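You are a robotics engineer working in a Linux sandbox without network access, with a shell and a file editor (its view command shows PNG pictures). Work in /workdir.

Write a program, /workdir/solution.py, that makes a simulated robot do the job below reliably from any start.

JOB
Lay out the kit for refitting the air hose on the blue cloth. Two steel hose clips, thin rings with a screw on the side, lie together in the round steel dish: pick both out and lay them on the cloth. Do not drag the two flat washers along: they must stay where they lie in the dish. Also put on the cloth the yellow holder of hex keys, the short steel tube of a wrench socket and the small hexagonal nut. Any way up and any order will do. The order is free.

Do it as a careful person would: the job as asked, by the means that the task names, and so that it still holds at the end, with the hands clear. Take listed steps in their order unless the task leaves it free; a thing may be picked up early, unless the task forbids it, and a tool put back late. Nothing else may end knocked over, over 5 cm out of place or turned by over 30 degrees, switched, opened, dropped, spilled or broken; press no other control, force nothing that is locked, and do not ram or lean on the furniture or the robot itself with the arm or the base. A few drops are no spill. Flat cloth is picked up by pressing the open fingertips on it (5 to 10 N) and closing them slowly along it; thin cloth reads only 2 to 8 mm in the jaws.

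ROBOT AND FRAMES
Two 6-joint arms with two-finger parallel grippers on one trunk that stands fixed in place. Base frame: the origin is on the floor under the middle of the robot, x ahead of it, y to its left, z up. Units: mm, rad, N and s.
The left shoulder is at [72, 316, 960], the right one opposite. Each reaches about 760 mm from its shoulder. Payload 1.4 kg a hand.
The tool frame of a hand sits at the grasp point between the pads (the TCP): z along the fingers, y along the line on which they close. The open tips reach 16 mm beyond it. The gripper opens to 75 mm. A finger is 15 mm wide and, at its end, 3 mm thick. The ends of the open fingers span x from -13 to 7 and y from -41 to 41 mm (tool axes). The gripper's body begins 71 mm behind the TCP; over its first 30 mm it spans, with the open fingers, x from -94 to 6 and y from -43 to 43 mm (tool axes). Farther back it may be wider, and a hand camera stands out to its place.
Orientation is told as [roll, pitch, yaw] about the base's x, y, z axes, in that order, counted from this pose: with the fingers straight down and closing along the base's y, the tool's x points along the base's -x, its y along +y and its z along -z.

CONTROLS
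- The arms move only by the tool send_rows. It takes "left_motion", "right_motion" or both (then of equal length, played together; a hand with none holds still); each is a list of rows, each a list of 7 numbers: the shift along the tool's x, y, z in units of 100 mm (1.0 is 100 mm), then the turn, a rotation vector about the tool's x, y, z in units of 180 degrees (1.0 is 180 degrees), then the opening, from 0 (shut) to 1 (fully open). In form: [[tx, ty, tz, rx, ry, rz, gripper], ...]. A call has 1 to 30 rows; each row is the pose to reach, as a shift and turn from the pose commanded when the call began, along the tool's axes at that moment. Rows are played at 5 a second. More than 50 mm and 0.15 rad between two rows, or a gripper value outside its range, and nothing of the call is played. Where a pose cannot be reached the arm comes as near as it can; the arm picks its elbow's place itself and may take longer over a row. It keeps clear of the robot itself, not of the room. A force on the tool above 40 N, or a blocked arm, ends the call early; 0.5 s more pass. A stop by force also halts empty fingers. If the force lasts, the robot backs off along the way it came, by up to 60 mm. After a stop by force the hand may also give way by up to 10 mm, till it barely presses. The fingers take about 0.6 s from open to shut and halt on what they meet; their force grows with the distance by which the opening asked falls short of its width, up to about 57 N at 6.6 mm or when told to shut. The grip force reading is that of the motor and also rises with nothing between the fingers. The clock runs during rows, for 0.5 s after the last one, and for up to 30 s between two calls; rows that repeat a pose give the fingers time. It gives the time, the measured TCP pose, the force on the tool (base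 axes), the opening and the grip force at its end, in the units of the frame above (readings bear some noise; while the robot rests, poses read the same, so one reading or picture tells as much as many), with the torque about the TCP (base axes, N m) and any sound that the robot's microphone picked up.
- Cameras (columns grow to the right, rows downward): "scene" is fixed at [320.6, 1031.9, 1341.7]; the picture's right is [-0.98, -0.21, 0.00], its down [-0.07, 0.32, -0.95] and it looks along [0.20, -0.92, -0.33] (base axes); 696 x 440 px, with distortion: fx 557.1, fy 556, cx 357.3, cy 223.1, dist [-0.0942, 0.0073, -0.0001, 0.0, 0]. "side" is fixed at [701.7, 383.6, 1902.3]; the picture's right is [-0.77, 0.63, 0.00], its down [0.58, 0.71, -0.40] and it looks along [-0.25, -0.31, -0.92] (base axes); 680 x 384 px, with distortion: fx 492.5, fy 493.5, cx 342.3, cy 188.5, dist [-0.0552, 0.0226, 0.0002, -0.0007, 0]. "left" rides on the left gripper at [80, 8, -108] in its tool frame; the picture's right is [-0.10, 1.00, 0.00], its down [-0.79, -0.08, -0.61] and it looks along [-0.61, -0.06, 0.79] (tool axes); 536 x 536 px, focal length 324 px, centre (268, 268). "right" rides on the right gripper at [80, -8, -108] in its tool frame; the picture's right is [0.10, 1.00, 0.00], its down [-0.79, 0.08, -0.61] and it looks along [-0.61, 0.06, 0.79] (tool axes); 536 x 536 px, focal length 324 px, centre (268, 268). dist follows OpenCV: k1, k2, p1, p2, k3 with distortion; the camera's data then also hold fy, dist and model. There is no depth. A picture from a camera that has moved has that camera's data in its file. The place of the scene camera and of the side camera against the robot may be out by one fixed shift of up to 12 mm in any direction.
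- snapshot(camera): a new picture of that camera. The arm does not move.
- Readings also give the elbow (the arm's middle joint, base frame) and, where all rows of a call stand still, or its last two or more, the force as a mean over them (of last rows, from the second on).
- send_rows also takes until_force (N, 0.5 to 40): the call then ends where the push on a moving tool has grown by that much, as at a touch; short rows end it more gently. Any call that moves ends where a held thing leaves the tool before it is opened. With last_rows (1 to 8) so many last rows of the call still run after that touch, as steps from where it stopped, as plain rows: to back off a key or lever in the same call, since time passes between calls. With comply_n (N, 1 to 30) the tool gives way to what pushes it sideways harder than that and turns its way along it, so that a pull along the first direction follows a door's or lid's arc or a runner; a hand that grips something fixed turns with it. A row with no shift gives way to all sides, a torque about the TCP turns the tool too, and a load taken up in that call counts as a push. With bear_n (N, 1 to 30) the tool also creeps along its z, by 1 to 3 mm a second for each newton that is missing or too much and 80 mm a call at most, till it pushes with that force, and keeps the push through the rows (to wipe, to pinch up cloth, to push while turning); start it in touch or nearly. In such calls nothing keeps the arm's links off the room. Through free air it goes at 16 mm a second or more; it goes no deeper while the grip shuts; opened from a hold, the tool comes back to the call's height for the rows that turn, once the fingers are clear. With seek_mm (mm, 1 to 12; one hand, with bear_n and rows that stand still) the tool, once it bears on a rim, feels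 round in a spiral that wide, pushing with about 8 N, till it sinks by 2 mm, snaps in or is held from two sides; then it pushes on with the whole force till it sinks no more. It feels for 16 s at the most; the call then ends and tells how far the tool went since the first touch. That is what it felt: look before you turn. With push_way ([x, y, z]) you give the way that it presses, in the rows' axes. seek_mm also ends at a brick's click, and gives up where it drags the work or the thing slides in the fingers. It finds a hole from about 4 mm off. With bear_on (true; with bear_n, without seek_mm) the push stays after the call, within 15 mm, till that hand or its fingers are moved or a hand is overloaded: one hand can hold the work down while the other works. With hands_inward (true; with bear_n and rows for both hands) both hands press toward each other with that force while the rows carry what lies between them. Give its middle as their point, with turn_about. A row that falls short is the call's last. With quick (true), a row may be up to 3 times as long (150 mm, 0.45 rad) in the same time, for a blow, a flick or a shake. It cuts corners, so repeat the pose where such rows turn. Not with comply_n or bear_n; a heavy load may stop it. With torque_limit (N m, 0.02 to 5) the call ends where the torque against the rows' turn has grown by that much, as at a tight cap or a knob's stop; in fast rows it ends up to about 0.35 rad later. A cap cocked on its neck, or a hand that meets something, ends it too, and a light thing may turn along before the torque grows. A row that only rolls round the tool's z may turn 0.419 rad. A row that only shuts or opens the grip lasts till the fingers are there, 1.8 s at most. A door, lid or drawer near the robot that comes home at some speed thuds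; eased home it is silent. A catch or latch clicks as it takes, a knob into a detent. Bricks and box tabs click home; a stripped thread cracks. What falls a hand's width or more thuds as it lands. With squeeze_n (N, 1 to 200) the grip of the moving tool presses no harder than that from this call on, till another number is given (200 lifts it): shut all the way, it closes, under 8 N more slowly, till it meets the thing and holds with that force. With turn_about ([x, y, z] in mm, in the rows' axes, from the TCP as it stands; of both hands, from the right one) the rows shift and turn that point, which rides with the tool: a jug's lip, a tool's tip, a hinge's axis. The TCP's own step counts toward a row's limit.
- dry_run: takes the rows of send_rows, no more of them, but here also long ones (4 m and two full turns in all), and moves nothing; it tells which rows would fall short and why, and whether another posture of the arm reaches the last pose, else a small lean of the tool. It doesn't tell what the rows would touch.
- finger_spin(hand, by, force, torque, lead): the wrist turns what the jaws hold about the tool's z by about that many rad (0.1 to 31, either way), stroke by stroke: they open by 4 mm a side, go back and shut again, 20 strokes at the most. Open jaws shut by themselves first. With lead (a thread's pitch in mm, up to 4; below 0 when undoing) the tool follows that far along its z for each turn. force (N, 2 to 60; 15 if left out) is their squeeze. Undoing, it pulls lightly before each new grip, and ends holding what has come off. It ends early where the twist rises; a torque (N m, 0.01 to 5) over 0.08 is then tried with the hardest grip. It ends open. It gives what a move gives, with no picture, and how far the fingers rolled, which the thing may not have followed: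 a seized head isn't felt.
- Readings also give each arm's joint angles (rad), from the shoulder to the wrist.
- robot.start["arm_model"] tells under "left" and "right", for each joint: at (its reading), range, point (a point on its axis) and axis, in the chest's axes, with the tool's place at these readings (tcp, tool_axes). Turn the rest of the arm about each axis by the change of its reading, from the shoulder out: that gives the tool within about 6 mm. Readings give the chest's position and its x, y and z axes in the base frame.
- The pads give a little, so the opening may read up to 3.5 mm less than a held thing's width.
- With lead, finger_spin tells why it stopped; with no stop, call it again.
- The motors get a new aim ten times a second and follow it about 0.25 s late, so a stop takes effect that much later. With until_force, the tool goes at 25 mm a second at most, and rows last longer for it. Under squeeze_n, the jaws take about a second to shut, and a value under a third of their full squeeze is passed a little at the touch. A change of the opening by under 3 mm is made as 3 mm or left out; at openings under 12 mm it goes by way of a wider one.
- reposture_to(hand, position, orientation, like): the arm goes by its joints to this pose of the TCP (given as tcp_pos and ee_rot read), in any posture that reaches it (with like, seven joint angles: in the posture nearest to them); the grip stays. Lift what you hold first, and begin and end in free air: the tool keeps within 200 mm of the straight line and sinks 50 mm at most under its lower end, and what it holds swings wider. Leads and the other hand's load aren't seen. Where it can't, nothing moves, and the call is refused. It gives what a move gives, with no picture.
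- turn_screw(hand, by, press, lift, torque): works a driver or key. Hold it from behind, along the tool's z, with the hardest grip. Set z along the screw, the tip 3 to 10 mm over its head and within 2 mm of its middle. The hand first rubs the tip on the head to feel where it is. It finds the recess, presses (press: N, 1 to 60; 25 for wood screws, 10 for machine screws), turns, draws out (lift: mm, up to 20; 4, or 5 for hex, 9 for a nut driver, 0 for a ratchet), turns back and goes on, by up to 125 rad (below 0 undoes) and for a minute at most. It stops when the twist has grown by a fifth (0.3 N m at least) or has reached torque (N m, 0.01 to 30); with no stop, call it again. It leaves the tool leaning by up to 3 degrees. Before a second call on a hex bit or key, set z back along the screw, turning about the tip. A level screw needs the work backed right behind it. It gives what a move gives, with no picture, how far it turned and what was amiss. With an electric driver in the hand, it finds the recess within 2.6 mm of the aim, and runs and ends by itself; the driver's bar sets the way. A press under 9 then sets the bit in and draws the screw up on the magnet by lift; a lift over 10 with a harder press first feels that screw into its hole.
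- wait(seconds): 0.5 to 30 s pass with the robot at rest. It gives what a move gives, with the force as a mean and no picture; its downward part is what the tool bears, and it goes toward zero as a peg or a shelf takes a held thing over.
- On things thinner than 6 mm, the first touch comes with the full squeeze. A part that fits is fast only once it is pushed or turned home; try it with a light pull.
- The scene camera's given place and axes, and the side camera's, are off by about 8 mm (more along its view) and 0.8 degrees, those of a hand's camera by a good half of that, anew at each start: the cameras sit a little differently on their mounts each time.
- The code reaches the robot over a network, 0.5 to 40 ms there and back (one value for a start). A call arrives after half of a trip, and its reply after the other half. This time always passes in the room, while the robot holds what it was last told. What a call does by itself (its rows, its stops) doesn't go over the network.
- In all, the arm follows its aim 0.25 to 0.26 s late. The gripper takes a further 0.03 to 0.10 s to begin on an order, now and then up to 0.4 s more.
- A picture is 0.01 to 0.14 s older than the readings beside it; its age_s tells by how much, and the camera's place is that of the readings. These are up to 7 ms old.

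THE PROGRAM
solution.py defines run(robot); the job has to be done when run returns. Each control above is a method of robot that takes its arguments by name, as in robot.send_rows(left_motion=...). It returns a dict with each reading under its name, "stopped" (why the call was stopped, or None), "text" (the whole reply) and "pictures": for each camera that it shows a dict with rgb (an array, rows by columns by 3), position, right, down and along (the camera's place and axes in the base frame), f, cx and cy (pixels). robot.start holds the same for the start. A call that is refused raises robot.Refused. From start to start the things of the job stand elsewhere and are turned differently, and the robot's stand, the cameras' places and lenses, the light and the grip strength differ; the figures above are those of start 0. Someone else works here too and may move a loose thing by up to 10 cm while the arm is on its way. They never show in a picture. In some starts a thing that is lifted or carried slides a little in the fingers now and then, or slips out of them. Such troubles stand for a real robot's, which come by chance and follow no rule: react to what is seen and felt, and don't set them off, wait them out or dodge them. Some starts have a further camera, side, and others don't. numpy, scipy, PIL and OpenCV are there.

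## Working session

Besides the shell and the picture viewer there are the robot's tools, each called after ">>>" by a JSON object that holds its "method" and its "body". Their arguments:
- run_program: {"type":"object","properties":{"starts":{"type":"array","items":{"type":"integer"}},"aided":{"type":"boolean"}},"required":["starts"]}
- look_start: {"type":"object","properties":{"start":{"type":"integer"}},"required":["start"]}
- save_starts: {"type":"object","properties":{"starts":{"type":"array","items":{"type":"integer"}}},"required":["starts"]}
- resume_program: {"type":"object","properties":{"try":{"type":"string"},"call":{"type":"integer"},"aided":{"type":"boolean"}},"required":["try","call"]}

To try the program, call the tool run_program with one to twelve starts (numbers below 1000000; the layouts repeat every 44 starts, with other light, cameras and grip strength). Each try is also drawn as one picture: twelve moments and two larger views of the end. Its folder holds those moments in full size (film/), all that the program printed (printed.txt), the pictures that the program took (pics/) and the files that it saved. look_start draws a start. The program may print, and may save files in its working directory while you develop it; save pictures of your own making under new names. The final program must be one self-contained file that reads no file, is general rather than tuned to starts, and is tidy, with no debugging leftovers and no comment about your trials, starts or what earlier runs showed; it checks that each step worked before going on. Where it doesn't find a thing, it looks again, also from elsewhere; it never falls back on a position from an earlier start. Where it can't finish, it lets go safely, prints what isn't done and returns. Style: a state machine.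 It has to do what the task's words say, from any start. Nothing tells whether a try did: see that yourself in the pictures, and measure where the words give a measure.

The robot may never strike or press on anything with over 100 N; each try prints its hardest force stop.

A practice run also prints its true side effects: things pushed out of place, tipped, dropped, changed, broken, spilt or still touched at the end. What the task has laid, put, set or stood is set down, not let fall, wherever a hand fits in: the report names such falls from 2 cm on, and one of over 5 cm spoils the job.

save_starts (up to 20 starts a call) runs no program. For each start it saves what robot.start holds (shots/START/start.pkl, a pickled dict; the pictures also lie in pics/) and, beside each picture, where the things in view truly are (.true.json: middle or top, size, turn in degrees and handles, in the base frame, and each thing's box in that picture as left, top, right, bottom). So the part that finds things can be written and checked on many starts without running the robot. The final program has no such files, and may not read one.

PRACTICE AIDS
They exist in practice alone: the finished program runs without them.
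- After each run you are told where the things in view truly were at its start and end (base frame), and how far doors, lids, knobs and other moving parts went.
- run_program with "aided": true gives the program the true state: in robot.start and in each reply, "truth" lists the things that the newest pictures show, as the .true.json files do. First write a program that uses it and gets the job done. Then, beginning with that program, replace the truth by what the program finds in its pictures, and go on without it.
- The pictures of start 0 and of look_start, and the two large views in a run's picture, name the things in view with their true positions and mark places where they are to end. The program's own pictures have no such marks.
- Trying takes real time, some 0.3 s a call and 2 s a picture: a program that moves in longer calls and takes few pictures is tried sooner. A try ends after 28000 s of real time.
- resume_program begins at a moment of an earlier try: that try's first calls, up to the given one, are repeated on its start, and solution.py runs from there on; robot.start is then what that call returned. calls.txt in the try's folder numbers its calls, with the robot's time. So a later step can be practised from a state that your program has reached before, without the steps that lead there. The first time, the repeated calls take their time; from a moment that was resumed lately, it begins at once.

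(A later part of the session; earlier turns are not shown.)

```bash
cd /workdir; ls; wc -l src/*.py; cat build.py; cat src/a_core.py src/b_arm.py
```

```text
ana1.py
ana2.py
ana3.py
ana4.py
build.py
dg.py
ds.py
dz.py
ed.py
exp1.py
exp2.py
exp3.py
exp4.py
exp5.py
exp6.py
exp_base.py
kin.py
lay.py
mine
mont.py
pics
runs
shots
solution.py
src
src_012
src_014
src_016
src_018
src_old
start0
t1.py
t10.py
t11.py
t12.py
t13.py
t14.py
t15.py
t16.py
t17.py
t18.py
t19.py
t2.py
t20.py
t21.py
t22.py
t23.py
t24.py
t25.py
t26.py
t27.py
t28.py
t29.py
t3.py
t30.py
t31.py
t32.py
t33.py
t34.py
t35.py
t36.py
t37.py
t38.py
t39.py
t4.py
t40.py
t41.py
t42.py
t43.py
t44.py
t45.py
t46.py
t47.py
t48.py
t49.py
t5.py
t50.py
t51.py
t52.py
t53.py
t54.py
t55.py
t6.py
t7.py
t8.py
t9.py
t_kin.py
tools_list.py
tools_list2.py
tr.py
  102 src/a_core.py
  165 src/b_arm.py
  145 src/c_view.py
   87 src/d_cloth.py
   91 src/e_shapes.py
  271 src/f_things.py
  158 src/g_plan.py
  445 src/h_job.py
   17 src/x_drop.py
   71 src/x_log.py
 1552 total
import sys,re
s=''.join(open(f'src/{f}.py').read() for f in ['a_core','b_arm','c_view','d_cloth','e_shapes','f_things','g_plan','h_job'])
if 'final' not in sys.argv:
    st=re.findall(r'    def (\w+)\(self\):',s[s.index('    # The states'):])
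    s+='\nSTATES = %r\n'%[x for x in st if x!='holding']+open('src/x_log.py').read()
if 'drop' in sys.argv: s+='DROPS, SEARCHES = %s, %s\n'%tuple(sys.argv[2:4])+open('src/x_drop.py').read()
open('solution.py','w').write(s); compile(s,'solution.py','exec'); print(len(s.splitlines()),'lines')
from collections import namedtuple
from copy import copy
from functools import cached_property, lru_cache
from itertools import product

import cv2
import numpy as np
from scipy.optimize import least_squares
from scipy.spatial.transform import Rotation

BENCH_Z = 880.0
FULL_OPENING = 75.0
GENTLE_SQUEEZE, FULL_SQUEEZE = 4.0, 200.0
TIP = np.array([6.0, 0.0, 16.0])
CAMERA, CAMERA_TILT = np.array([80.0, 0.0, -108.0]) - TIP, 0.657
FINGERS_DOWN = np.diag([-1.0, 1.0, -1.0])
FINGER = np.array([[[x, y, z] for x in (0, -depth) for y in (0, thick)]
                   for z, depth, thick in ((0, 13, 3), (-22, 26, 7), (-55, 50, 22), (-72, 60, 26))], float)
UP = np.array([0.0, 0.0, 1.0])
rad = np.radians


def turn(rotation_vector):
    return Rotation.from_rotvec(rotation_vector).as_matrix()


def turn_between(a, b):
    """The rotation vector, in a's own axes, that takes the axes a to b."""
    return Rotation.from_matrix(a.T @ b).as_rotvec()


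def hand_axes(yaw, lean, roll=0.0):
    """Tool axes of a hand that faces yaw, leans forward by lean and is rolled about its heading."""
    angles = np.stack(np.broadcast_arrays(yaw, roll, -np.asarray(lean)), -1)
    return Rotation.from_euler("ZXY", angles).as_matrix() @ FINGERS_DOWN


def heading(angle):
    angle = np.asarray(angle, float)
    return np.stack([np.cos(angle), np.sin(angle), np.zeros_like(angle)], -1)


def dot(a, b):
    return np.sum(a * b, axis=-1)


def norm(a):
    return np.linalg.norm(a, axis=-1)


class Kinematics:
    """Closed-form joint angles of one arm; a pose is a fingertip place and the tool's axes."""

    def __init__(self, start, side):
        model = start["arm_model"][side]
        real = [i for i, axis in enumerate(model["axis"]) if any(axis)]
        chest = np.array(start["chest axes"]).T
        points = np.array(model["point"])[real] @ chest.T + start["chest position"]
        axes = np.array(model["axis"])[real] @ chest.T
        tool = Rotation.from_matrix(chest @ np.array(model["tool_axes"]).T).as_matrix()
        tip = chest @ model["tcp"] + start["chest position"] + tool @ TIP
        wrist = points[5] + axes[5] * dot(points[4] - points[5], axes[5])
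        self.base = np.array([points[0][0], points[0][1], points[1][2]])
        self.wrist_in_tool = tool.T @ (wrist - tip)
        self.shoulder_out = norm(points[1] - self.base)
        self.links = norm(np.diff([points[1], points[2], points[3], wrist], axis=0))
        angles, own_axes, _ = self.solve(tip, tool)
        ends = np.array(model["range"])[real] - np.array(model["at"])[real, None]
        self.limits = np.sort(angles[:, None] + ends * np.sign(dot(own_axes, axes))[:, None], axis=1)
        self.limits[2, 0] = 0.0

    def solve(self, tip, tool):
        """Joint angles (the elbow's is 0 when stretched), joint axes and points on those axes."""
        upper, fore, last = self.links
        wrist = tip + tool @ self.wrist_in_tool
        away = wrist - self.base
        swing = np.arctan2(away[..., 1], away[..., 0])
        out, across = heading(swing), heading(swing + np.pi / 2)
        x, y, z = np.moveaxis(tool, -1, 0)
        pitch = np.arctan2(dot(z, out), z[..., 2]) % (2 * np.pi)
        link = out * np.sin(pitch)[..., None] + UP * np.cos(pitch)[..., None]
        shoulder = self.base + out * self.shoulder_out
        span = wrist - last * link - shoulder
        bend = np.arccos(np.clip((dot(span, span) - upper**2 - fore**2) / (2 * upper * fore), -1, 1))
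        rise = np.arctan2(dot(span, out), span[..., 2]) - np.arctan2(fore * np.sin(bend), upper + fore * np.cos(bend))
        elbow = shoulder + upper * (out * np.sin(rise)[..., None] + UP * np.cos(rise)[..., None])
        fifth = np.cross(across, link)
        angles = [swing, rise, bend, pitch - rise - bend, -np.arcsin(np.clip(dot(z, across), -1, 1)),
                  np.arctan2(-dot(fifth, y), dot(fifth, x))]
        axes = np.broadcast_arrays(UP, across, across, across, fifth, z)
        points = np.broadcast_arrays(self.base, shoulder, elbow, shoulder + span, wrist, wrist)
        return np.stack(angles, -1), np.stack(axes, -2), np.stack(points, -2)

    def jacobian(self, tip, tool):
        """Shift (rows 0-2) and turn (rows 3-5) of the fingertips for each error: three shifts, six joint angles."""
        _, axes, points = self.solve(tip, tool)
        joints = np.swapaxes(np.concatenate([np.cross(axes, tip[..., None, :] - points), axes], -1), -1, -2)
        return np.concatenate([np.broadcast_to(np.eye(6, 3), (*joints.shape[:-1], 3)), joints], -1)

    def bearing(self, place):
        away = np.asarray(place) - self.base
        return np.arctan2(away[..., 1], away[..., 0])


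def angles_of(tool, near_yaw):
    """Yaw (the one nearest to near_yaw), lean and roll of the tool's axes."""
    yaw, roll, back = Rotation.from_matrix(tool @ FINGERS_DOWN).as_euler("ZXY")
    return np.array([near_yaw + (yaw - near_yaw + np.pi) % (2 * np.pi) - np.pi, -back, roll])


class Arm(Kinematics):
    """One arm. Its poses are [x, y, z, yaw, lean, roll] of the fingertips, corrected by what its camera saw."""

    def __init__(self, robot, side):
        super().__init__(robot.start, side)
        self.robot, self.side = robot, side
        self.reading = robot.start
        self.errors = np.zeros(9)
        self.opening = FULL_OPENING
        self.command, self.adrift = self.read_pose(), False
        self.camera_shift = np.zeros(3)
        self.white = np.ones(3)
        self.outward = 1 if side == "left" else -1

    def read_pose(self):
        tool = Rotation.from_euler("xyz", self.reading[self.side + "_ee_rot"]).as_matrix() @ FINGERS_DOWN
        return self.reading[self.side + "_tcp_pos"] + tool @ TIP, tool

    def as_read(self, pose):
        """The fingertip place and tool axes that the readings show when the hand truly has that pose."""
        tip, tool = guess = pose[..., :3], hand_axes(*pose[..., 3:].T)
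        for _ in range(2):
            error = self.jacobian(*guess) @ self.errors
            guess = tip - error[..., :3], turn(-error[..., 3:]) @ tool
        return guess

    def as_pose(self, tip, tool):
        error = self.jacobian(tip, tool) @ self.errors
        return np.r_[tip + error[:3], angles_of(turn(error[3:]) @ tool, self.bearing(tip))]

    def bend_at(self, pose):
        """How far the elbow is bent in a pose; 0 if the pose is out of reach."""
        angles = self.solve(*self.as_read(pose))[0]
        return angles[..., 2] * ((angles > self.limits[:, 0] + 0.08) & (angles < self.limits[:, 1] - 0.08)).all(-1)

    def within_reach(self, pose, least_bend=rad(14)):
        """The pose, or else the nearest one that the arm reaches by drawing in and leaning the hand further."""
        poses = pose + np.outer(np.arange(0, 150, 2), np.r_[-heading(self.bearing(pose[:3])), 0, rad(0.2), 0])
        return poses[np.argmax(self.bend_at(poses) > least_bend)]

    @property
    def pose(self):
        return self.as_pose(*self.read_pose())

    @property
    def aim(self):
        return self.as_pose(*self.command)

    @property
    def width(self):
        return self.reading[self.side + "_grip_width"]

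    def play(self, poses, **options):
        """Sends poses (as read) as rows; False if the call was stopped or refused."""
        for first in range(0, len(poses), 30):
            tip0, tool0 = self.command
            rows = [[*(tool0.T @ (tip - tool @ TIP - tip0) + TIP) / 100, *turn_between(tool0, tool) / np.pi,
                     self.opening / FULL_OPENING] for tip, tool in poses[first:first + 30]]
            try:
                self.reading = self.robot.send_rows(**{self.side + "_motion": np.array(rows).tolist()}, **options)
            except self.robot.Refused:
                return False
            self.command = poses[first:first + 30][-1]
            if self.reading["stopped"]:
                self.command = self.read_pose()
                return False
            self.adrift |= "out of reach" in self.reading["text"] or norm(self.read_pose()[0] - self.command[0]) > 40
        return True

    def anchor(self):
        """After a pose that it fell short of, the robot's own command is unknown: this sets it anew, in free air."""
        tip, tool = command = self.as_read(self.within_reach(self.pose))
        try:
            self.reading = self.robot.reposture_to(
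                hand=self.side, position=(tip - tool @ TIP).tolist(), like=self.reading[self.side + "_joint angles"],
                orientation=Rotation.from_matrix(tool @ FINGERS_DOWN).as_euler("xyz").tolist())
        except self.robot.Refused:
            self.command = self.read_pose()
        else:
            self.command, self.adrift = self.read_pose() if self.reading["stopped"] else command, False

    def move(self, *waypoints, step=30.0, rest=1):
        """Goes through the waypoints in straight lines, by at most step mm a row, and rests for some rows."""
        poses, here = [], self.aim
        for there in map(self.within_reach, waypoints):
            rows = max(1, np.ceil(norm(there[:3] - here[:3]) / step), np.ceil(np.abs(there[3:] - here[3:]).sum() / 0.13))
            poses += [self.as_read(here + (there - here) * k / rows) for k in range(1, int(rows) + 1)]
            here = there
        return self.play(poses + poses[-1:] * rest)

    def shift(self, by, **options):
        return self.move(self.aim + np.r_[by, 0, 0, 0], **options)

    def feel_down(self, place, patience, deepest=20.0):
        """Sinks over a place in short steps until the fingertips stop following; False if they meet nothing.

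        Near the place's height, falling behind by patience mm counts as a touch; higher up it takes more.
        """
        behind, following = 0.0, False
        while self.pose[2] > place[2] - deepest:
            before = self.pose[:3]
            height = before[2] - place[2]
            step = np.r_[np.clip(0.6 * (place - before)[:2], -2, 2) * (behind < 3), -np.clip(height / 3, 2.5, 6)]
            if not self.shift(step, rest=0):
                return False
            short = self.pose[:3] - before - step
            behind = behind + norm(short) if short[2] > -0.6 * step[2] else 0.0
            following |= behind == 0
            if behind > (20 if not following else patience if height < 6 else 9):
                return self.shift(UP * min(behind, 8) * 0.8, rest=0)
        return False

    def lag(self):
        """The shift by which sag and friction keep the fingertips off their aim."""
        return np.r_[(self.aim - self.pose)[:3], 0, 0, 0]

    def relaxed(self):
        """The aim at which the arm strains in no direction; rising from it, the fingertips do not slide back."""
        return np.r_[self.pose[:2], max(self.pose[2], self.aim[2]), self.pose[3:]]

    def ease_off(self):
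        """Lifts until the fingertips are just free, so that they do not drag the cloth as they open."""
        touching = self.pose[2]
        self.move(self.relaxed(), rest=0)
        for _ in range(12):
            if self.pose[2] > touching + 1.0 or not self.shift(UP * 2.0, rest=0):
                break

    def rise(self, height, aside=np.zeros(3)):
        start = self.relaxed()
        return self.move(start, *(start + np.r_[aside + UP * z, 0, 0, 0] for z in (norm(aside), height)), step=8)

    def shut(self):
        """Closes the fingers slowly, so that nothing is flicked away, and then takes a firm hold."""
        self.opening = 0.0
        for squeeze in (GENTLE_SQUEEZE, FULL_SQUEEZE):
            self.play([self.command] * 5, squeeze_n=squeeze)

    def set_opening(self, opening):
        self.opening = float(np.clip(opening, 0, FULL_OPENING))
        return self.play([self.command] * 4)

    def park(self):
        yaw = self.outward * rad(40)
        self.opening = FULL_OPENING
        return self.move(np.r_[self.base + heading(yaw) * 270 + UP * 80, yaw, rad(15), 0])

    def view_pose(self, target, distance, lean, swing):
        """A pose from which the camera sees the target, clear of the fingers, from about that distance."""
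        yaw = self.bearing(target) + swing
        for extra in np.arange(0, 400, 20):
            for lean_now in np.arange(lean, rad(45), rad(2)):
                tool = hand_axes(yaw, lean_now)
                tip = target - heading(yaw) * extra - tool @ (CAMERA + distance * np.array([-0.28, 0, 0.96]))
                if self.bend_at(pose := np.r_[tip, yaw, lean_now, 0]) > rad(38):
                    return pose
        return self.aim
```

```bash
cd /workdir; cat src/h_job.py
```

```text
KIT = (Holder, Clip, Clip, Socket, Nut)
MAX_PICKS, MAX_SEARCHES = 7, 5
CLOSE, WIDE = 220.0, 320.0
SIDES = (-0.8, 0.8, 0.0)
STUDY_REACH, LEANING_SURE = 63.0, 0.35
EXPECTED = 0.7  # the share of a sure match that is enough for a thing that was seen there before


class Item:
    """One piece of the kit, and what is known of it."""

    def __init__(self, kind):
        self.kind = kind
        self.seen = None
        self.last_place = None
        self.leads, self.failed_yaws = [], []
        self.picks = self.searches = 0
        self.missed = self.upset = False

    def lose(self, place):
        self.seen, self.last_place, self.leads, self.searches = None, place, [place], 0


class Job:
    """The state machine: each state is a method that returns the next one."""

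    def __init__(self, robot):
        self.robot = robot
        self.arms = [Arm(robot, "left"), Arm(robot, "right")]
        self.arm = None
        self.views, self.surveys = [], 0
        self.cloth = self.dish = self.dish_arm = None
        self.washers, self.first_washers = [], []
        self.items = [Item(kind) for kind in KIT]
        self.item = self.plan = self.target = self.held_at = self.eye = None
        self.corrections, self.felt = 0, False

    # What is known of the bench

    def others(self, item=None):
        things = [self.dish, *self.washers, *(other.seen for other in self.items if other is not item)]
        return [thing for thing in things if thing]

    def walls(self, item=None):
        return [wall for thing in self.others(item) for wall in thing.walls()]

    def in_dish(self, place):
        return self.dish is not None and self.dish.holds(place)

    def support(self, place):
        """The point of the dish's floor, the cloth or the bench under a place."""
        if self.in_dish(place):
            return np.r_[place[:2], self.dish.floor[2]]
        return np.r_[place[:2], BENCH_Z + CLOTH_TOP * (cloth_margin(self.cloth, place[None]) > 0)]

    def laid(self, item):
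        return item.seen is not None and cloth_margin(self.cloth, item.seen.outline()) > 2

    # Looking

    def use(self, arm):
        if self.arm not in (None, arm):
            self.arm.park()
        self.arm = arm

    def snapshot(self):
        return View(self.arm, self.robot.snapshot(camera=self.arm.side)["pictures"][self.arm.side])

    def look_at(self, place, distance, swing=0.0, lean=rad(20), arm=None):
        self.use(arm or min(self.arms, key=lambda arm: norm((place - arm.base)[:2]) - 30 * (arm is self.arm)))
        if self.arm.adrift:
            self.arm.anchor()
        self.arm.opening = FULL_OPENING
        self.arm.move(self.arm.view_pose(place, distance, lean, swing))
        return self.snapshot()

    def sweep(self):
        """Pictures of the whole bench from both hands, from other places each time."""
        aside = rad((0, 18, -18)[self.surveys % 3])
        self.surveys += 1
        self.views = []
        for arm in self.arms:
            for radius, lean, bearings in ((380, 20, (38, -2, -42)), (580, 30, (-35, -2, 30))):
                for bearing in rad(bearings) * arm.outward + aside:
                    place = np.r_[(arm.base + heading(bearing) * radius)[:2], BENCH_Z]
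                    self.views.append(self.look_at(place, WIDE + 10, -aside, rad(lean), arm))

    def explained(self, thing, view, others):
        """Whether a match is really one of the other things."""
        sight = thing.place + (view.place - thing.place) * np.linspace(0, 45, 24)[:, None] / (view.place - thing.place)[2]
        for other in others:
            apart = norm((thing.place - other.place)[:2])
            if isinstance(other, Dish) and isinstance(thing, (Clip, Washer)):
                continue
            if apart < 0.55 * (thing.radius + other.radius) or gap(sight, other.walls()) < 0 and thing.radius < 20:
                return True
            if isinstance(other, Dish) and apart < other.radius:
                return True
        return False

    def sightings(self, kind, views, others, any_rest=False, feet=None):
        """Places at which the views show something like that kind of thing, the likeliest first."""
        found = []
        for view in views:
            hinted = [self.support(view.on_plane(pixel, BENCH_Z + kind.rests[0].middle)) for pixel in kind.hints(view)]
            for foot in hinted if feet is None else feet:
                if foot[0] > 280 and norm(foot - view.place) < 560 and min(norm(foot - a.base) for a in self.arms) < 700:
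                    thing = kind.find(view, foot, kind.reach if feet is None else 8, rests=None if any_rest else kind.rests[:1])
                    if thing.score > 0.6 * kind.sure and not self.explained(thing, view, others):
                        around = view.project(thing.place + heading(ANY_YAW) * (thing.radius + 22))
                        found.append((thing.score - 0.5 * sample(view.busy, around).mean() * (feet is None), thing))
        distinct = []
        for _, thing in sorted(found, key=lambda entry: -entry[0]):
            if all(norm((thing.place - other.place)[:2]) > 1.1 * kind.radius for other in distinct):
                distinct.append(thing)
        return distinct

    def inspect_dish(self, place, arm=None, swing=0.0):
        """Looks closely at the dish, and finds its washers. Returns the view, or None if the dish is not there."""
        view = self.look_at(place, CLOSE, swing, arm=arm)
        dish = Dish.find(view, np.r_[place[:2], BENCH_Z], 30, 14)
        if dish.score < Dish.sure:
            return None
        for item in self.items:
            if item.seen and self.in_dish(item.seen.place):
                item.seen = item.seen.moved(dish.place - self.dish.place)
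        known = [washer.moved(dish.place - self.dish.place) for washer in self.washers]
        found = [washer for washer in self.sightings(Washer, [view], [], feet=dish.floor_points())[:2] if washer.score > washer.sure]
        self.dish, self.washers = dish, max(found, known, key=len)
        return view

    def revisit_dish(self, arm=None, swing=0.0):
        """The same for the known dish, which may have been moved."""
        view = self.inspect_dish(self.dish.floor, arm, swing)
        if view is None:
            for lead in self.sightings(Dish, [self.look_at(self.dish.floor, WIDE, arm=arm)], [])[:2]:
                view = view or self.inspect_dish(lead.foot, arm, swing)
        return view

    def confirm(self, item, place, arm=None):
        """Looks closely at a place, and notes the item as seen if it is there."""
        may_lean = item.kind is Clip and item.upset
        if not self.in_dish(place):
            found = self.recognise(item, self.look_at(place, CLOSE, arm=arm), place)
            return found or may_lean and self.study(item, place, arm)
        if may_lean:
            return self.study(item, place, arm)
        offset = place - self.dish.floor
        view = self.revisit_dish(arm)
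        return view is not None and self.recognise(item, view, self.dish.floor + offset)

    def study(self, item, place, arm):
        """Looks from three sides for a clip in the dish or near a place, however it leans, and for its twin if that is near."""
        if self.in_dish(place):
            looks = [(view, self.dish.place) for swing in SIDES if (view := self.revisit_dish(arm, swing))]
            views = [view.without([self.dish, *self.washers], self.dish.place - seen_at) for view, seen_at in looks]
            place = self.dish.floor
        else:
            views = [self.look_at(place, CLOSE, swing, arm=arm) for swing in SIDES]
        feet = np.array([self.support(place + [x, y, 0]) for x, y in grid(STUDY_REACH, 4) if np.hypot(x, y) < STUDY_REACH])
        twins = [other for other in self.items if other is not item and other.kind is Clip
                 and other.seen and norm((other.seen.place - place)[:2]) < STUDY_REACH + 8]
        rings = []
        while len(views) > 1 and len(rings) <= len(twins):
            ring = Clip.find_leaning([view.without(rings) for view in views], feet)
            if ring.score < LEANING_SURE - 0.01 * max(0, item.searches - 2):
                break
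            rings.append(ring)
        if len(rings) > len(twins):
            clips = sorted([item, *twins], key=self.items.index)
        else:
            clips = [twins[0] if ring.lies_like(twins[0].seen) else item for ring in rings]
        for clip, ring in zip(clips, sorted(rings, key=lambda ring: -ring.top)):
            clip.seen, clip.upset = ring, True
        for clip in clips:
            if clip.seen.steepness < 0.7:
                clip.seen.find_screw(views[-1], self.walls(clip))
        return item in clips

    def recognise(self, item, view, place):
        """Notes the item as seen if one view shows it near a place. One view is not enough for a tilted clip."""
        any_rest = item.kind is not Clip and (item.picks or item.searches > 1)
        reach = 10 if self.in_dish(place) else 22
        thing = item.kind.find(view, self.support(place), reach, rests=None if any_rest else item.kind.rests[:1])
        if thing.score < thing.sure * (EXPECTED if item.seen else 1) or self.explained(thing, view, self.others(item)):
            return False
        if item.kind is Clip:
            thing.find_screw(view, self.walls(item))
        item.seen = thing
        return True

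    def track(self, depth):
        """Finds the target again from where the hand is; False if it has gone."""
        view, old = self.snapshot(), self.target
        foot, reach = old.foot, 14
        if self.in_dish(self.item.seen.place):
            from_dish = self.item.seen.foot - self.dish.foot
            foot, reach, depth = Dish.find(view, foot - from_dish, reach, depth).foot + from_dish, 6, 0
        leaning = isinstance(old, Clip) and not old.upright
        new = old.moved(foot - old.foot) if leaning else old.find(view, foot, reach, depth, [old.rest])
        if new.score < EXPECTED * old.sure or not new.lies_like(old):
            return False
        self.target, self.eye = old.moved(new.place - old.place), view.place
        return True

    def plan_with(self, arms):
        """The holder is first drawn nearer if it lies beyond a grip, or if a tilted grip has missed it."""
        item, walls = self.item, self.walls(self.item)
        plan = best_plan(arms, item.seen, self.cloth, walls, self.arms, item.failed_yaws)
        if item.kind is Holder and (plan is None or item.missed and plan.grip.roll):
            return best_drag(arms, item.seen, self.cloth, walls) or plan
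        return plan

    def grip_pose(self, height=0.0):
        return grip_pose(self.arm, self.target, self.plan.grip) + [0, 0, height, 0, 0, 0]

    def holding(self):
        least, most = self.target.held_width
        return least < self.arm.width < most

    def lower(self, place):
        """Lowers the held item until it rests; a touch well above the surface has to be felt twice."""
        resting = place + UP * (self.held_at[2] - self.target.foot[2])
        self.arm.feel_down(resting, patience=2.5)
        if self.holding() and self.arm.pose[2] > resting[2] + 10:
            self.arm.feel_down(resting, patience=2.5)
        if self.arm.pose[2] < place[2] + 3 * TOUCH_GAP:
            self.arm.ease_off()

    def withdraw(self):
        self.arm.rise(36)
        self.arm.shift(hand_axes(*self.arm.aim[3:]) @ [0, 0, -60])

    # The states

    def start(self):
        for arm in self.arms:
            arm.shift([-8, 0, 110])
            arm.park()
        return self.find_cloth

    def find_cloth(self):
        """Surveys the bench, and calibrates cameras and arms on the fingertips and the cloth."""
        self.sweep()
        for arm in self.arms:
            own = [view for view in self.views if view.arm is arm]
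            tips, clearness = find_fingertips(own)
            if clearness < 0.35:
                return self.find_cloth if self.surveys < 3 else self.finish
            arm.white, arm.camera_shift = white_point(own), camera_shift(own[0], tips)
            for view in own:
                view.locate()
        self.cloth = calibrate(self.arms, self.views)
        if self.cloth is not None:
            middle = np.r_[self.cloth[:2], BENCH_Z]
            for arm in reversed(self.arms):
                if norm(middle - arm.base) < 800:
                    self.views += [self.look_at(middle, distance, 0.0, rad(25), arm) for distance in (WIDE + 10, 250)]
            self.cloth = calibrate(self.arms, self.views)
        if self.cloth is None:
            return self.find_cloth if self.surveys < 3 else self.finish
        return self.find_dish

    def find_dish(self):
        for lead in self.sightings(Dish, self.views, [])[:3]:
            view = self.inspect_dish(lead.foot)
            if view:
                self.first_washers = [washer.foot - self.dish.foot for washer in self.washers]
                self.dish_arm = self.arm
                rings = self.sightings(Clip, [view], self.washers, feet=self.dish.floor_points())[:2]
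                rings.sort(key=lambda ring: norm(ring.place[:2] - self.cloth[:2]))
                for item, ring in zip([item for item in self.items if item.kind is Clip], rings):
                    item.leads = [ring.foot]
                return self.choose
        if self.surveys >= 3:
            return self.choose
        self.sweep()
        return self.find_dish

    def choose(self):
        """Takes up the next item: first those to be found, then those to be brought to the cloth."""
        for self.item in self.items:
            if self.item.seen is None and self.item.searches <= MAX_SEARCHES:
                return self.search
        for self.item in self.items:
            if self.item.seen and not self.laid(self.item) and self.item.picks < MAX_PICKS:
                if plan := self.plan_with(self.arms):
                    self.use(plan.arm)
                    return self.prepare
        return self.finish

    def search(self):
        """Follows up the leads to an item; without any, looks for new ones, first nearby and then everywhere."""
        item = self.item
        if item.leads:
            self.confirm(item, item.leads.pop(0))
            return self.choose
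        item.searches += 1
        if item.searches > MAX_SEARCHES:
            return self.choose
        if item.last_place is not None and item.searches <= 2:
            swings = (0,) if item.searches == 1 else (-0.7, 0.7)
            views = [self.look_at(item.last_place, WIDE, swing) for swing in swings]
        else:
            if item.searches > 1:
                self.sweep()
            views = self.views
        found = self.sightings(item.kind, views, self.others(item), any_rest=item.picks > 0 or item.searches > 1)
        item.leads, item.upset = [thing.foot for thing in found[:3] if not self.in_dish(thing.foot)], True
        if item.kind is Clip and self.dish:
            item.leads.insert(sum(thing.score > 1.3 * thing.sure for thing in found[:1]), self.dish.floor)
        return self.search

    def prepare(self):
        """Sees the item afresh with the hand that is to take it, and plans the move."""
        item = self.item
        item.picks += 1
        if not self.confirm(item, item.seen.foot, self.arm):
            item.lose(item.seen.foot)
            return self.choose
        self.plan = self.plan_with([self.arm])
        self.target, self.corrections, self.felt = item.seen, 0, False
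        return self.approach if self.plan else self.choose

    def approach(self):
        """Turns the hand as planned, well short of the item, and looks again."""
        self.arm.opening = 0.0 if self.plan.drag else self.target.opening
        pose = self.grip_pose(HOVER)
        pose[:3] += hand_axes(*pose[3:]) @ [0, 0, -55]
        return self.hover if self.arm.move(self.arm.within_reach(pose, rad(28))) and self.track(16) else self.retreat

    def hover(self):
        """Brings the open fingers over the item, until a new picture agrees."""
        self.corrections += 1
        pose = self.grip_pose(HOVER) + 0.7 * self.arm.lag()
        if self.corrections > 5 or not (self.arm.move(pose, step=10) and self.track(0 if self.felt else 8)):
            return self.retreat
        return self.descend if norm((self.grip_pose() - self.arm.pose)[:2]) < 8 else self.hover

    def descend(self):
        """Feels for the surface beside the item. Its height tells how far off the item really was in the last picture."""
        arm, expected = self.arm, self.grip_pose()
        aloft = self.plan.grip.offset[2] > 0 and not self.plan.drag
        touched = arm.feel_down(expected[:3], patience=6, deepest=0 if aloft else 20)
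        if not (touched or aloft) or arm.pose[2] - expected[2] > self.target.depth_error:
            return self.retreat
        if self.plan.drag:
            return self.drag
        if not aloft:
            sight = self.target.place - self.eye
            self.target, self.felt = self.target.moved(sight * (arm.pose[2] - expected[2]) / sight[2]), True
        along, across, _ = (self.grip_pose() - arm.pose)[:3] @ turn(UP * expected[3])
        if abs(along) < self.target.slack and abs(across) < self.target.opening / 4:
            return self.grip
        arm.rise(30)
        return self.hover

    def drag(self):
        shift = (self.plan.spot - grip_pose(self.arm, self.item.seen, self.plan.grip))[:3]
        self.arm.shift(shift - UP * 4, step=8)
        self.target, self.item.missed = self.target.moved(shift), False
        return self.retreat

    def grip(self):
        arm = self.arm
        if cloth_margin(self.cloth, arm.pose[None]) > -self.target.opening / 2:
            arm.ease_off()
        arm.shut()
        self.held_at = arm.pose
        self.target = self.target.gripped(self.held_at[3])
        self.item.missed = not self.holding()
        return self.put_back if self.item.missed else self.lift

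    def lift(self):
        aside = 1.6 * way_out(self.item.seen, self.walls(self.item))
        return self.carry if self.arm.rise(CARRY_HEIGHTS[0], aside) and self.holding() else self.put_back

    def carry(self):
        arm = self.arm
        spot = self.plan.spot + np.r_[UP * (self.held_at[2] - self.target.foot[2]), 0, 0, 0]
        path = carry_path(arm, self.target, self.held_at, spot, self.walls(self.item))
        path[:, 2] += max(0.0, arm.lag()[2])
        return self.set_down if arm.move(*path, step=15) and self.holding() else self.put_back

    def set_down(self):
        self.lower(self.plan.spot[:3])
        return self.let_go

    def put_back(self):
        """After a mishap: whatever the fingers still hold is lowered before they open."""
        self.item.upset = True
        self.item.failed_yaws += [self.plan.grip.yaw] * self.item.missed
        if self.holding():
            self.lower(self.support(self.arm.pose[:3]))
        return self.let_go

    def let_go(self):
        pose = self.arm.pose
        self.arm.set_opening(self.target.opening)
        self.item.lose(self.support(riding(self.target.place[None], self.held_at, pose[None])[0, 0]))
        self.withdraw()
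        return self.check_cloth

    def retreat(self):
        self.item.upset = True
        self.item.failed_yaws.append(self.plan.grip.yaw)
        self.item.lose(self.support(self.target.place))
        self.withdraw()
        return self.choose

    def check_cloth(self):
        """Looks at the cloth and at all that should lie on it."""
        laid = [item for item in self.items if self.laid(item)]
        view = self.look_at(np.r_[self.cloth[:2], BENCH_Z], 280)
        self.cloth = refit_cloth(view, self.cloth)
        for item in laid:
            if not self.recognise(item, view, item.seen.foot):
                item.lose(item.seen.foot)
        return self.choose

    def finish(self):
        """Checks the washers, takes the hands away and tells what is not done."""
        unseen = self.first_washers
        for swing in reversed(SIDES):
            if unseen and (view := self.revisit_dish(self.dish_arm, swing)):
                unseen = [at for at in unseen if Washer.find(view, self.dish.foot + at, 8).score < 0.8 * Washer.sure]
        if unseen:
            print("Not done: a washer is not seen where it lay in the dish.")
        self.use(None)
        if self.cloth is None:
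            print("Not done: the cloth was not found, so nothing was moved.")
            return None
        for item in self.items:
            if not self.laid(item):
                print(f"Not done: a {item.kind.name}", "is not on the cloth." if item.seen else "was not found.")
        return None


def run(robot):
    job = Job(robot)
    state = job.start
    while state:
        state = state()
```

```bash
cd /workdir; cat src/e_shapes.py src/f_things.py
```

```text
def arc(radius, height, count, first=0.0, sweep=2 * np.pi, dark_inside=False):
    """Edge samples [point, tangent, dark on the left] along a level circle."""
    angles = first + sweep * (np.arange(count) + 0.5) / count
    return np.c_[radius * heading(angles) + UP * height, heading(angles + np.pi / 2), np.full(count, dark_inside)]


def line(a, b, count, dark_inside=False):
    points = a + (b - a) * (np.arange(count)[:, None] + 0.5) / count
    return np.c_[points, np.tile([*(b - a) / norm(b - a), dark_inside], (count, 1))]


def tube(radius, low, high, eye):
    """The edges of an upright cylinder that are seen from the eye."""
    toward = np.arctan2(eye[1], eye[0])
    half = np.arccos(min(1.0, radius / norm(eye[:2])))
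    sides = [line(radius * heading(toward + a) + UP * low, radius * heading(toward + a) + UP * high, 10) for a in (-half, half)]
    ends = [arc(radius, z, 20) if open_to_view else arc(radius, z, 10, toward - half, 2 * half)
            for z, open_to_view in ((low, eye[2] < low), (high, eye[2] > high))]
    return np.vstack(sides + ends)


def match(view, edges, axes, places, blur, thin=False):
    """How well (0 to 1) the picture shows a shape's edges of six directions, at each of some neighbouring places."""
    middle = places[len(places) // 2]
    samples = edges((view.place - middle) @ axes)
    points = samples[:, :3] @ axes.T
    ahead = points + 0.1 * samples[:, 3:6] @ axes.T
    normals = (view.project(middle + ahead) - view.project(middle + points)) @ [1j, -1]
    normals /= np.abs(normals) + 1e-9
    wanted = np.where(samples[:, 6:] > 0, np.c_[0 * normals, normals], np.c_[normals**2, 0 * normals]).view(float)
    shares = np.cos(np.angle(normals)[:, None] - rad(np.arange(0, 180, 30)))**4
    pixels = view.project(places[:, None] + points)
    found = sample(view.edges(blur, thin), pixels).reshape(len(places), -1) @ (wanted[..., None] * shares[:, None]).reshape(-1, 6)
    return found / np.maximum(sample(view.clear, pixels) @ shares, 0.7 * shares.sum(0))


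def steps(reach, step):
    return np.arange(-round(reach / step), round(reach / step) + 1) * step


def grid(reach, step):
    return np.stack(np.meshgrid(steps(reach, step), steps(reach, step)), -1).reshape(-1, 2)


def search(view, edges, tilt, place, reach, yaws, depth):
    """Score, place and yaw of the best match within reach of a place, and within depth of its height.

    The score is that of the least well shown direction, so that a straight edge does not pass for a thing.
    """
    scale = view.focal / norm(place - view.place)
    rise_per_pixel = (view.place - place)[2] / (scale * norm(edges(view.place - place)[:, :3]).max())
    reach, step = reach * scale, max(1.5, reach * scale / 12)
    while True:
        pixels = view.project(place) + grid(reach, step)
        places = np.vstack([view.on_plane(pixels, place[2] + rise) for rise in steps(depth, step * rise_per_pixel)])
        blur = 2.5 if step > 2.5 else 1.3 if step > 0.9 else 0.7
        scores = np.array([match(view, edges, turn(UP * yaw) @ tilt, places, blur) for yaw in yaws])
        k, n = np.unravel_index(scores.mean(2).argmax(), scores.shape[:2])
        if step < 0.4:
            return scores[k, n].min(), places[n], yaws[k]
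        if len(yaws) > 1:
            yaws = yaws[k] + (yaws[1] - yaws[0]) * np.array([-0.5, 0, 0.5])
        place, reach, depth, step = places[n], step, min(depth, step * rise_per_pixel), step / 2


def search_leaning(views, edges, feet):
    """Score, place and tilt of the ring that best fits all the views, as it stands or leans on one of the feet."""
    def best(slants, places, blur):
        table = []
        for tilt in turn(np.c_[slants, np.zeros(len(slants))]):
            facing = np.array([np.minimum(1, np.abs((v.place - places) @ tilt[:, 2]) / norm(v.place - places) / 0.4) for v in views])
            found = np.array([match(view, edges, tilt, places, blur, True).mean(1) for view in views])
            table.append((facing * found).sum(0) / np.maximum(facing.sum(0), 2.2))
        k, n = np.unravel_index(np.argmax(table), (len(slants), len(places)))
        return table[k][n], places[n], slants[k]

    def refined(guess):
        for step, blur in ((1.5, 3.0), (0.8, 1.3), (0.5, 1.3)):
            guess = best(guess[2] + grid(1, 1) * step / 12, guess[1] + np.array(list(product(steps(2, 1), repeat=3))) * step, blur)
        return guess

    reach, guesses = norm(edges(UP)[:, :2]).max(), []
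    for slant in grid(rad(90), rad(18)):
        if norm(slant) < rad(95):
            heights = reach * np.sin(norm(slant)) + 5 * np.cos(norm(slant)) + np.array([1, 5, 9])
            for part in np.array_split(feet, 3):
                guesses.append(best(slant[None], np.vstack([part + UP * height for height in heights]), 3.0))
    score, place, slant = max(map(refined, sorted(guesses, key=lambda guess: -guess[0])[:40]), key=lambda guess: guess[0])
    return score, place, slant


STANDING, LYING = np.eye(3), turn([0, np.pi / 2, 0])
ANY_YAW = rad(np.arange(0, 360, 10))
TOPPLED_DOUBT = 0.08
Rest = namedtuple("Rest", "tilt middle yaws")
Wall = namedtuple("Wall", "a b inner outer top")


class Thing:
    """A thing as last seen: its middle, its yaw, the side it rests on and how well the picture matched."""
    name, rests, radius = "", (), 0.0
    sure, reach, depth_error = 0.5, 12.0, 8.0
    opening, held_width, slack, nudge, rolls = 0.0, (0.0, 0.0), 4.0, 0.0, (0.0,)

    def __init__(self, score, place, yaw, rest):
        self.score, self.place, self.yaw, self.rest = score, np.array(place, float), yaw, rest

    @classmethod
    def find(cls, view, foot, reach, depth=0.0, rests=None):
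        """The best match near a point of the surface that the thing would rest on."""
        return max((cls.fit(view, foot, reach, depth, rest) for rest in rests or cls.rests), key=lambda thing: thing.score)

    @classmethod
    def fit(cls, view, foot, reach, depth, rest):
        score, place, yaw = search(view, cls.edges, rest.tilt, foot + UP * rest.middle, reach, rest.yaws, depth)
        return cls(score - TOPPLED_DOUBT * (rest is not cls.rests[0]), place, yaw, rest)

    @classmethod
    def hints(cls, view):
        """Pixels near which the thing may be."""
        return view.spots

    @property
    def foot(self):
        return self.place - UP * self.rest.middle

    @property
    def top(self):
        return self.place[2] + self.rest.middle

    @property
    def upright(self):
        return self.rest is self.rests[0]

    def moved(self, shift, spin=0.0):
        return type(self)(self.score, self.place + shift, self.yaw + spin, self.rest)

    def lies_like(self, other):
        return norm(self.place - other.place) < 35

    def walls(self):
        """The room it takes: from inner to outer around the line from a to b, up to top."""
        return [Wall(self.place, self.place, -np.inf, self.radius, self.top)]

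    def outline(self):
        """Points all round its foot."""
        points = np.vstack([end + heading(ANY_YAW[::3]) * wall.outer for wall in self.walls()[:2] for end in wall[:2]])
        points[:, 2] = self.foot[2]
        return points

    def grips(self):
        """Ways to take it: the point between the fingers (from its middle), the hand's yaw and a cost."""
        return [(np.zeros(3), self.yaw + yaw, 0.0) for yaw in self.grip_yaws()]

    def gripped(self, hand_yaw):
        """The thing as it lies once the fingers have shut on it."""
        return self


class Nut(Thing):
    name, radius = "hexagonal nut", 10.0
    rests = (Rest(STANDING, 4.0, rad([0, 20, 40])),
             Rest(LYING @ turn(UP * rad(30)), 8.3, rad(np.arange(0, 360, 20))))
    sure, depth_error = 0.32, 12.0
    opening, held_width = 42.0, (4.0, 22.0)

    @staticmethod
    def edges(eye):
        corners = heading(rad(np.arange(0, 420, 60))) * 9.8
        facing = dot(heading(rad(np.arange(30, 390, 60))), eye) > 8 + 0.1 * norm(eye)
        edges = [arc(4, 3.9 * np.sign(eye[2]), 14, dark_inside=eye[2] > 0)]
        for a, b, front, before in zip(corners, corners[1:], facing, np.roll(facing, 1)):
            edges += [line(a + UP * z, b + UP * z, 4) for z in (-3.3, 3.3) if front or z * eye[2] > 0]
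            edges += [line(a - UP * 3.3, a + UP * 3.3, 2)] * bool(front or before)
        return np.vstack(edges)

    def grip_yaws(self):
        return ANY_YAW[::6] if self.upright else ANY_YAW[::9]


class Socket(Thing):
    name, radius = "wrench socket", 14.0
    rests = (Rest(STANDING, 14.0, (0.0,)), Rest(LYING, 9.1, rad(np.arange(0, 360, 15))))
    sure, depth_error = 0.24, 10.0
    opening, held_width = 44.0, (12.0, 32.0)

    @staticmethod
    def edges(eye):
        groove = arc(9.1, -4.1, 8, np.arctan2(eye[1], eye[0]) - 1.2, 2.4)
        mouth = [arc(6.6, 14, 14, dark_inside=True)] if eye[2] > 14 else []
        return np.vstack([tube(9.1, -14.1, 13.4, eye), groove, *mouth])

    def walls(self):
        along = heading(self.yaw) * (0 if self.upright else 7)
        return [Wall(self.place - along, self.place + along, -np.inf, 10.0, self.top)]

    def grip_yaws(self):
        return ANY_YAW if self.upright else ANY_YAW[::9]


class Clip(Thing):
    """Its middle is the ring's, and its yaw points to the screw. After a fall it may rest at any tilt or height."""
    name, radius, ring = "hose clip", 29.0, 20.1
    rests = (Rest(STANDING, 6.0, (0.0,)), *(Rest(turn(heading(yaw) * np.pi / 2), 28.0, (0.0,)) for yaw in ANY_YAW[:18:2]))
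    sure, reach, depth_error = 0.3, 26.0, 6.5
    held_width, nudge = (0.3, 14.0), 2.5

    @classmethod
    def edges(cls, eye):
        return np.vstack([arc(cls.ring, 4.5, 44), arc(cls.ring, -5, 30)])

    @classmethod
    def find_leaning(cls, views, feet):
        """The best match of any tilt. Till its screw is seen, that is taken to be on the low side."""
        score, place, slant = search_leaning(views, lambda eye: cls.edges(eye)[::2], feet)
        rest = Rest(turn([*slant, 0]), place[2] - feet[norm(feet - place).argmin(), 2], (0.0,))
        if norm(slant) < rad(10) and rest.middle < 12:
            return cls(score, place, 0.0, cls.rests[0])
        return cls(score, place, np.arctan2(-slant[0], slant[1]), rest)

    @property
    def steepness(self):
        return norm(self.rest.tilt[:2, 2])

    @property
    def opening(self):
        return 17.0 + 15.0 * self.steepness

    def around(self, angle):
        """Directions in the ring's plane."""
        return heading(angle) @ self.rest.tilt.T

    def find_screw(self, view, walls):
        """Turns the clip toward the strongest contrast beside its ring that other things do not account for."""
        screw = np.array([[x, y, z] for x in (24, 26, 28) for y in range(-8, 11, 3) for z in (-2, 1.5, 5)])
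        pixels = view.project(self.place + screw @ turn(np.outer(-ANY_YAW, UP)) @ self.rest.tilt.T)
        strength = np.abs(view.slope)
        contrast = sample(strength / (strength + 10), pixels)
        behind = np.stack([view.on_plane(pixels, self.foot[2] + height) for height in (0.5, 2.5, 5, 8)], -2)
        contrast = np.where(gap(behind, walls) < 1.5, np.minimum(contrast, np.median(contrast)), contrast)
        self.yaw = ANY_YAW[contrast.mean(1).argmax()]

    def walls(self):
        middle, along = self.place + self.around(self.yaw) * 24, self.around(self.yaw + np.pi / 2) * 11
        screw = Wall(middle - along, middle + along, -np.inf, 5.0, middle[2] + abs(along[2]) + 6)
        if self.upright:
            return [Wall(self.place, self.place, self.ring - 1, self.ring + 1, self.top), screw]
        across = self.rest.tilt[:, 2] * 5
        band = [Wall(point - across, point + across, -np.inf, 1.0, point[2] + abs(across[2]))
                for point in self.place + self.around(ANY_YAW) * self.ring]
        return [Wall(self.place, self.place, -np.inf, self.ring + 1, self.top), screw, *band]

    def grips(self):
        """The ring's wall is pinched, with one finger inside; a leaning ring also by its edges, or high up."""
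        if self.upright:
            return [(heading(yaw + side) * (self.ring - 1), yaw, 0.0) for yaw in ANY_YAW for side in (-np.pi / 2, np.pi / 2)]
        grips = []
        for angle, half, skew in product(ANY_YAW[::2], (0, np.pi), steps(30, 15)):
            point, tangent = self.around(angle) * self.ring, self.around(angle + np.pi / 2 + half)
            yaw, cost = np.arctan2(tangent[1], tangent[0]) + rad(skew), (skew / 15)**2 + 6 * tangent[2]**2
            grips.append((point * [1, 1, 0], yaw, cost))
            if (height := point[2] + self.rest.middle - 8 - 3 * self.steepness) > 5:
                grips.append((np.r_[point[:2], height], yaw, cost + 3))
        return grips


class Washer(Thing):
    name, radius = "washer", 12.0
    rests = (Rest(STANDING, 1.5, (0.0,)),)
    sure = 0.36

    @staticmethod
    def edges(eye):
        return np.vstack([arc(11.8, 1.3, 24), arc(6.2, 1.3, 14)])


class Dish(Thing):
    name, radius, floor_radius, floor_height = "steel dish", 76.0, 62.7, 14.0
    rests = (Rest(STANDING, 21.0, (0.0,)),)
    sure, reach = 0.36, 45.0

    @classmethod
    def edges(cls, eye):
        far_side = np.arctan2(eye[1], eye[0]) + rad(65)
        return np.vstack([arc(74, 20, 72), arc(cls.floor_radius, cls.floor_height - 21, 48, far_side, rad(230))])

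    @property
    def floor(self):
        return self.foot + UP * self.floor_height

    def holds(self, place):
        return norm((place - self.place)[:2]) < self.floor_radius

    def floor_points(self):
        return [self.floor + [x, y, 0] for x, y in grid(45, 15) if np.hypot(x, y) < 52]

    def walls(self):
        return [Wall(self.place, self.place, self.floor_radius + 3 * k, self.radius, self.top - 9 * (2 - k)) for k in range(3)]


class Holder(Thing):
    name, radius = "holder of hex keys", 55.0
    rests = (Rest(STANDING, 14.0, ()), Rest(turn([np.pi / 2, 0, 0]), 18.0, ()))
    sure, reach, depth_error = 0.33, 20.0, 14.0
    opening, held_width, slack = 62.0, (22.0, 54.0), 15.0
    rolls = rad([0, -10, 10, -18, 18, -25, 25])
    corners = np.array([[x, y, z] for x in (-52, 52) for y in (-18, 18) for z in (-13.5, 13.5)])

    @staticmethod
    def yellow(view):
        return view.patches(view.hues[1] > 0.16, 30)

    @classmethod
    def hints(cls, view):
        return [outline.mean(0) for outline, _ in cls.yellow(view) if len(outline) > 60]

    @classmethod
    def find(cls, view, foot, reach, depth=0.0, rests=None):
        """Fits a box to the yellow near that point: both must reach equally far in every direction of the picture."""
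        patches = [(outline, free) for outline, free in cls.yellow(view)
                   if norm(view.on_plane(outline.mean(0), foot[2] + 14) - foot) < reach + cls.radius]
        if not patches:
            return cls(0.0, foot, 0.0, cls.rests[0])
        pixels, free = (np.concatenate(part) for part in zip(*patches))
        ways = heading(ANY_YAW)[:, :2].T
        extent = (pixels @ ways).max(0)
        whole = ~((pixels[~free] @ ways) > extent - 3).any(0)

        def fitted(rest, yaw):
            def holder(x):
                place = view.on_plane(pixels.mean(0), foot[2] + rest.middle + x[3] * depth) + [x[0], x[1], 0]
                return cls(0.0, place, x[2], rest)

            def misfit(x):
                box = holder(x).place + cls.corners @ (turn(UP * x[2]) @ rest.tilt).T
                beyond = (view.project(box) @ ways).max(0) - extent - 0.5
                return np.where(whole, beyond, np.minimum(beyond, 0))

            x = least_squares(lambda x: np.r_[misfit(x), 3 * x[3]], [0, 0, yaw, 0], loss="soft_l1", max_nfev=30).x
            found = holder(x)
            miss = np.abs(misfit(x)).mean() * norm(found.place - view.place) / view.focal
            found.score = min(1.0, whole.mean() / 0.6) / (1 + miss / 2)
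            return found

        return max((fitted(rest, yaw) for rest in rests or cls.rests for yaw in rad([0, 45, 90, 135])),
                   key=lambda thing: thing.score + TOPPLED_DOUBT * thing.upright)

    def lies_like(self, other):
        return super().lies_like(other) and abs(np.sin(self.yaw - other.yaw)) < 0.25

    def walls(self):
        along = heading(self.yaw) * 40
        return [Wall(self.place - along, self.place + along, -np.inf, 18.5 if self.upright else 15.0, self.top)]

    def grips(self):
        return [(heading(self.yaw) * along, self.yaw + half + rad(skew), (along / 14)**2 + (skew / 10)**2)
                for along in steps(30, 10) for half in (0, np.pi) for skew in steps(14, 7)]

    def gripped(self, hand_yaw):
        return self.moved(0.0, hand_yaw - self.yaw)
```

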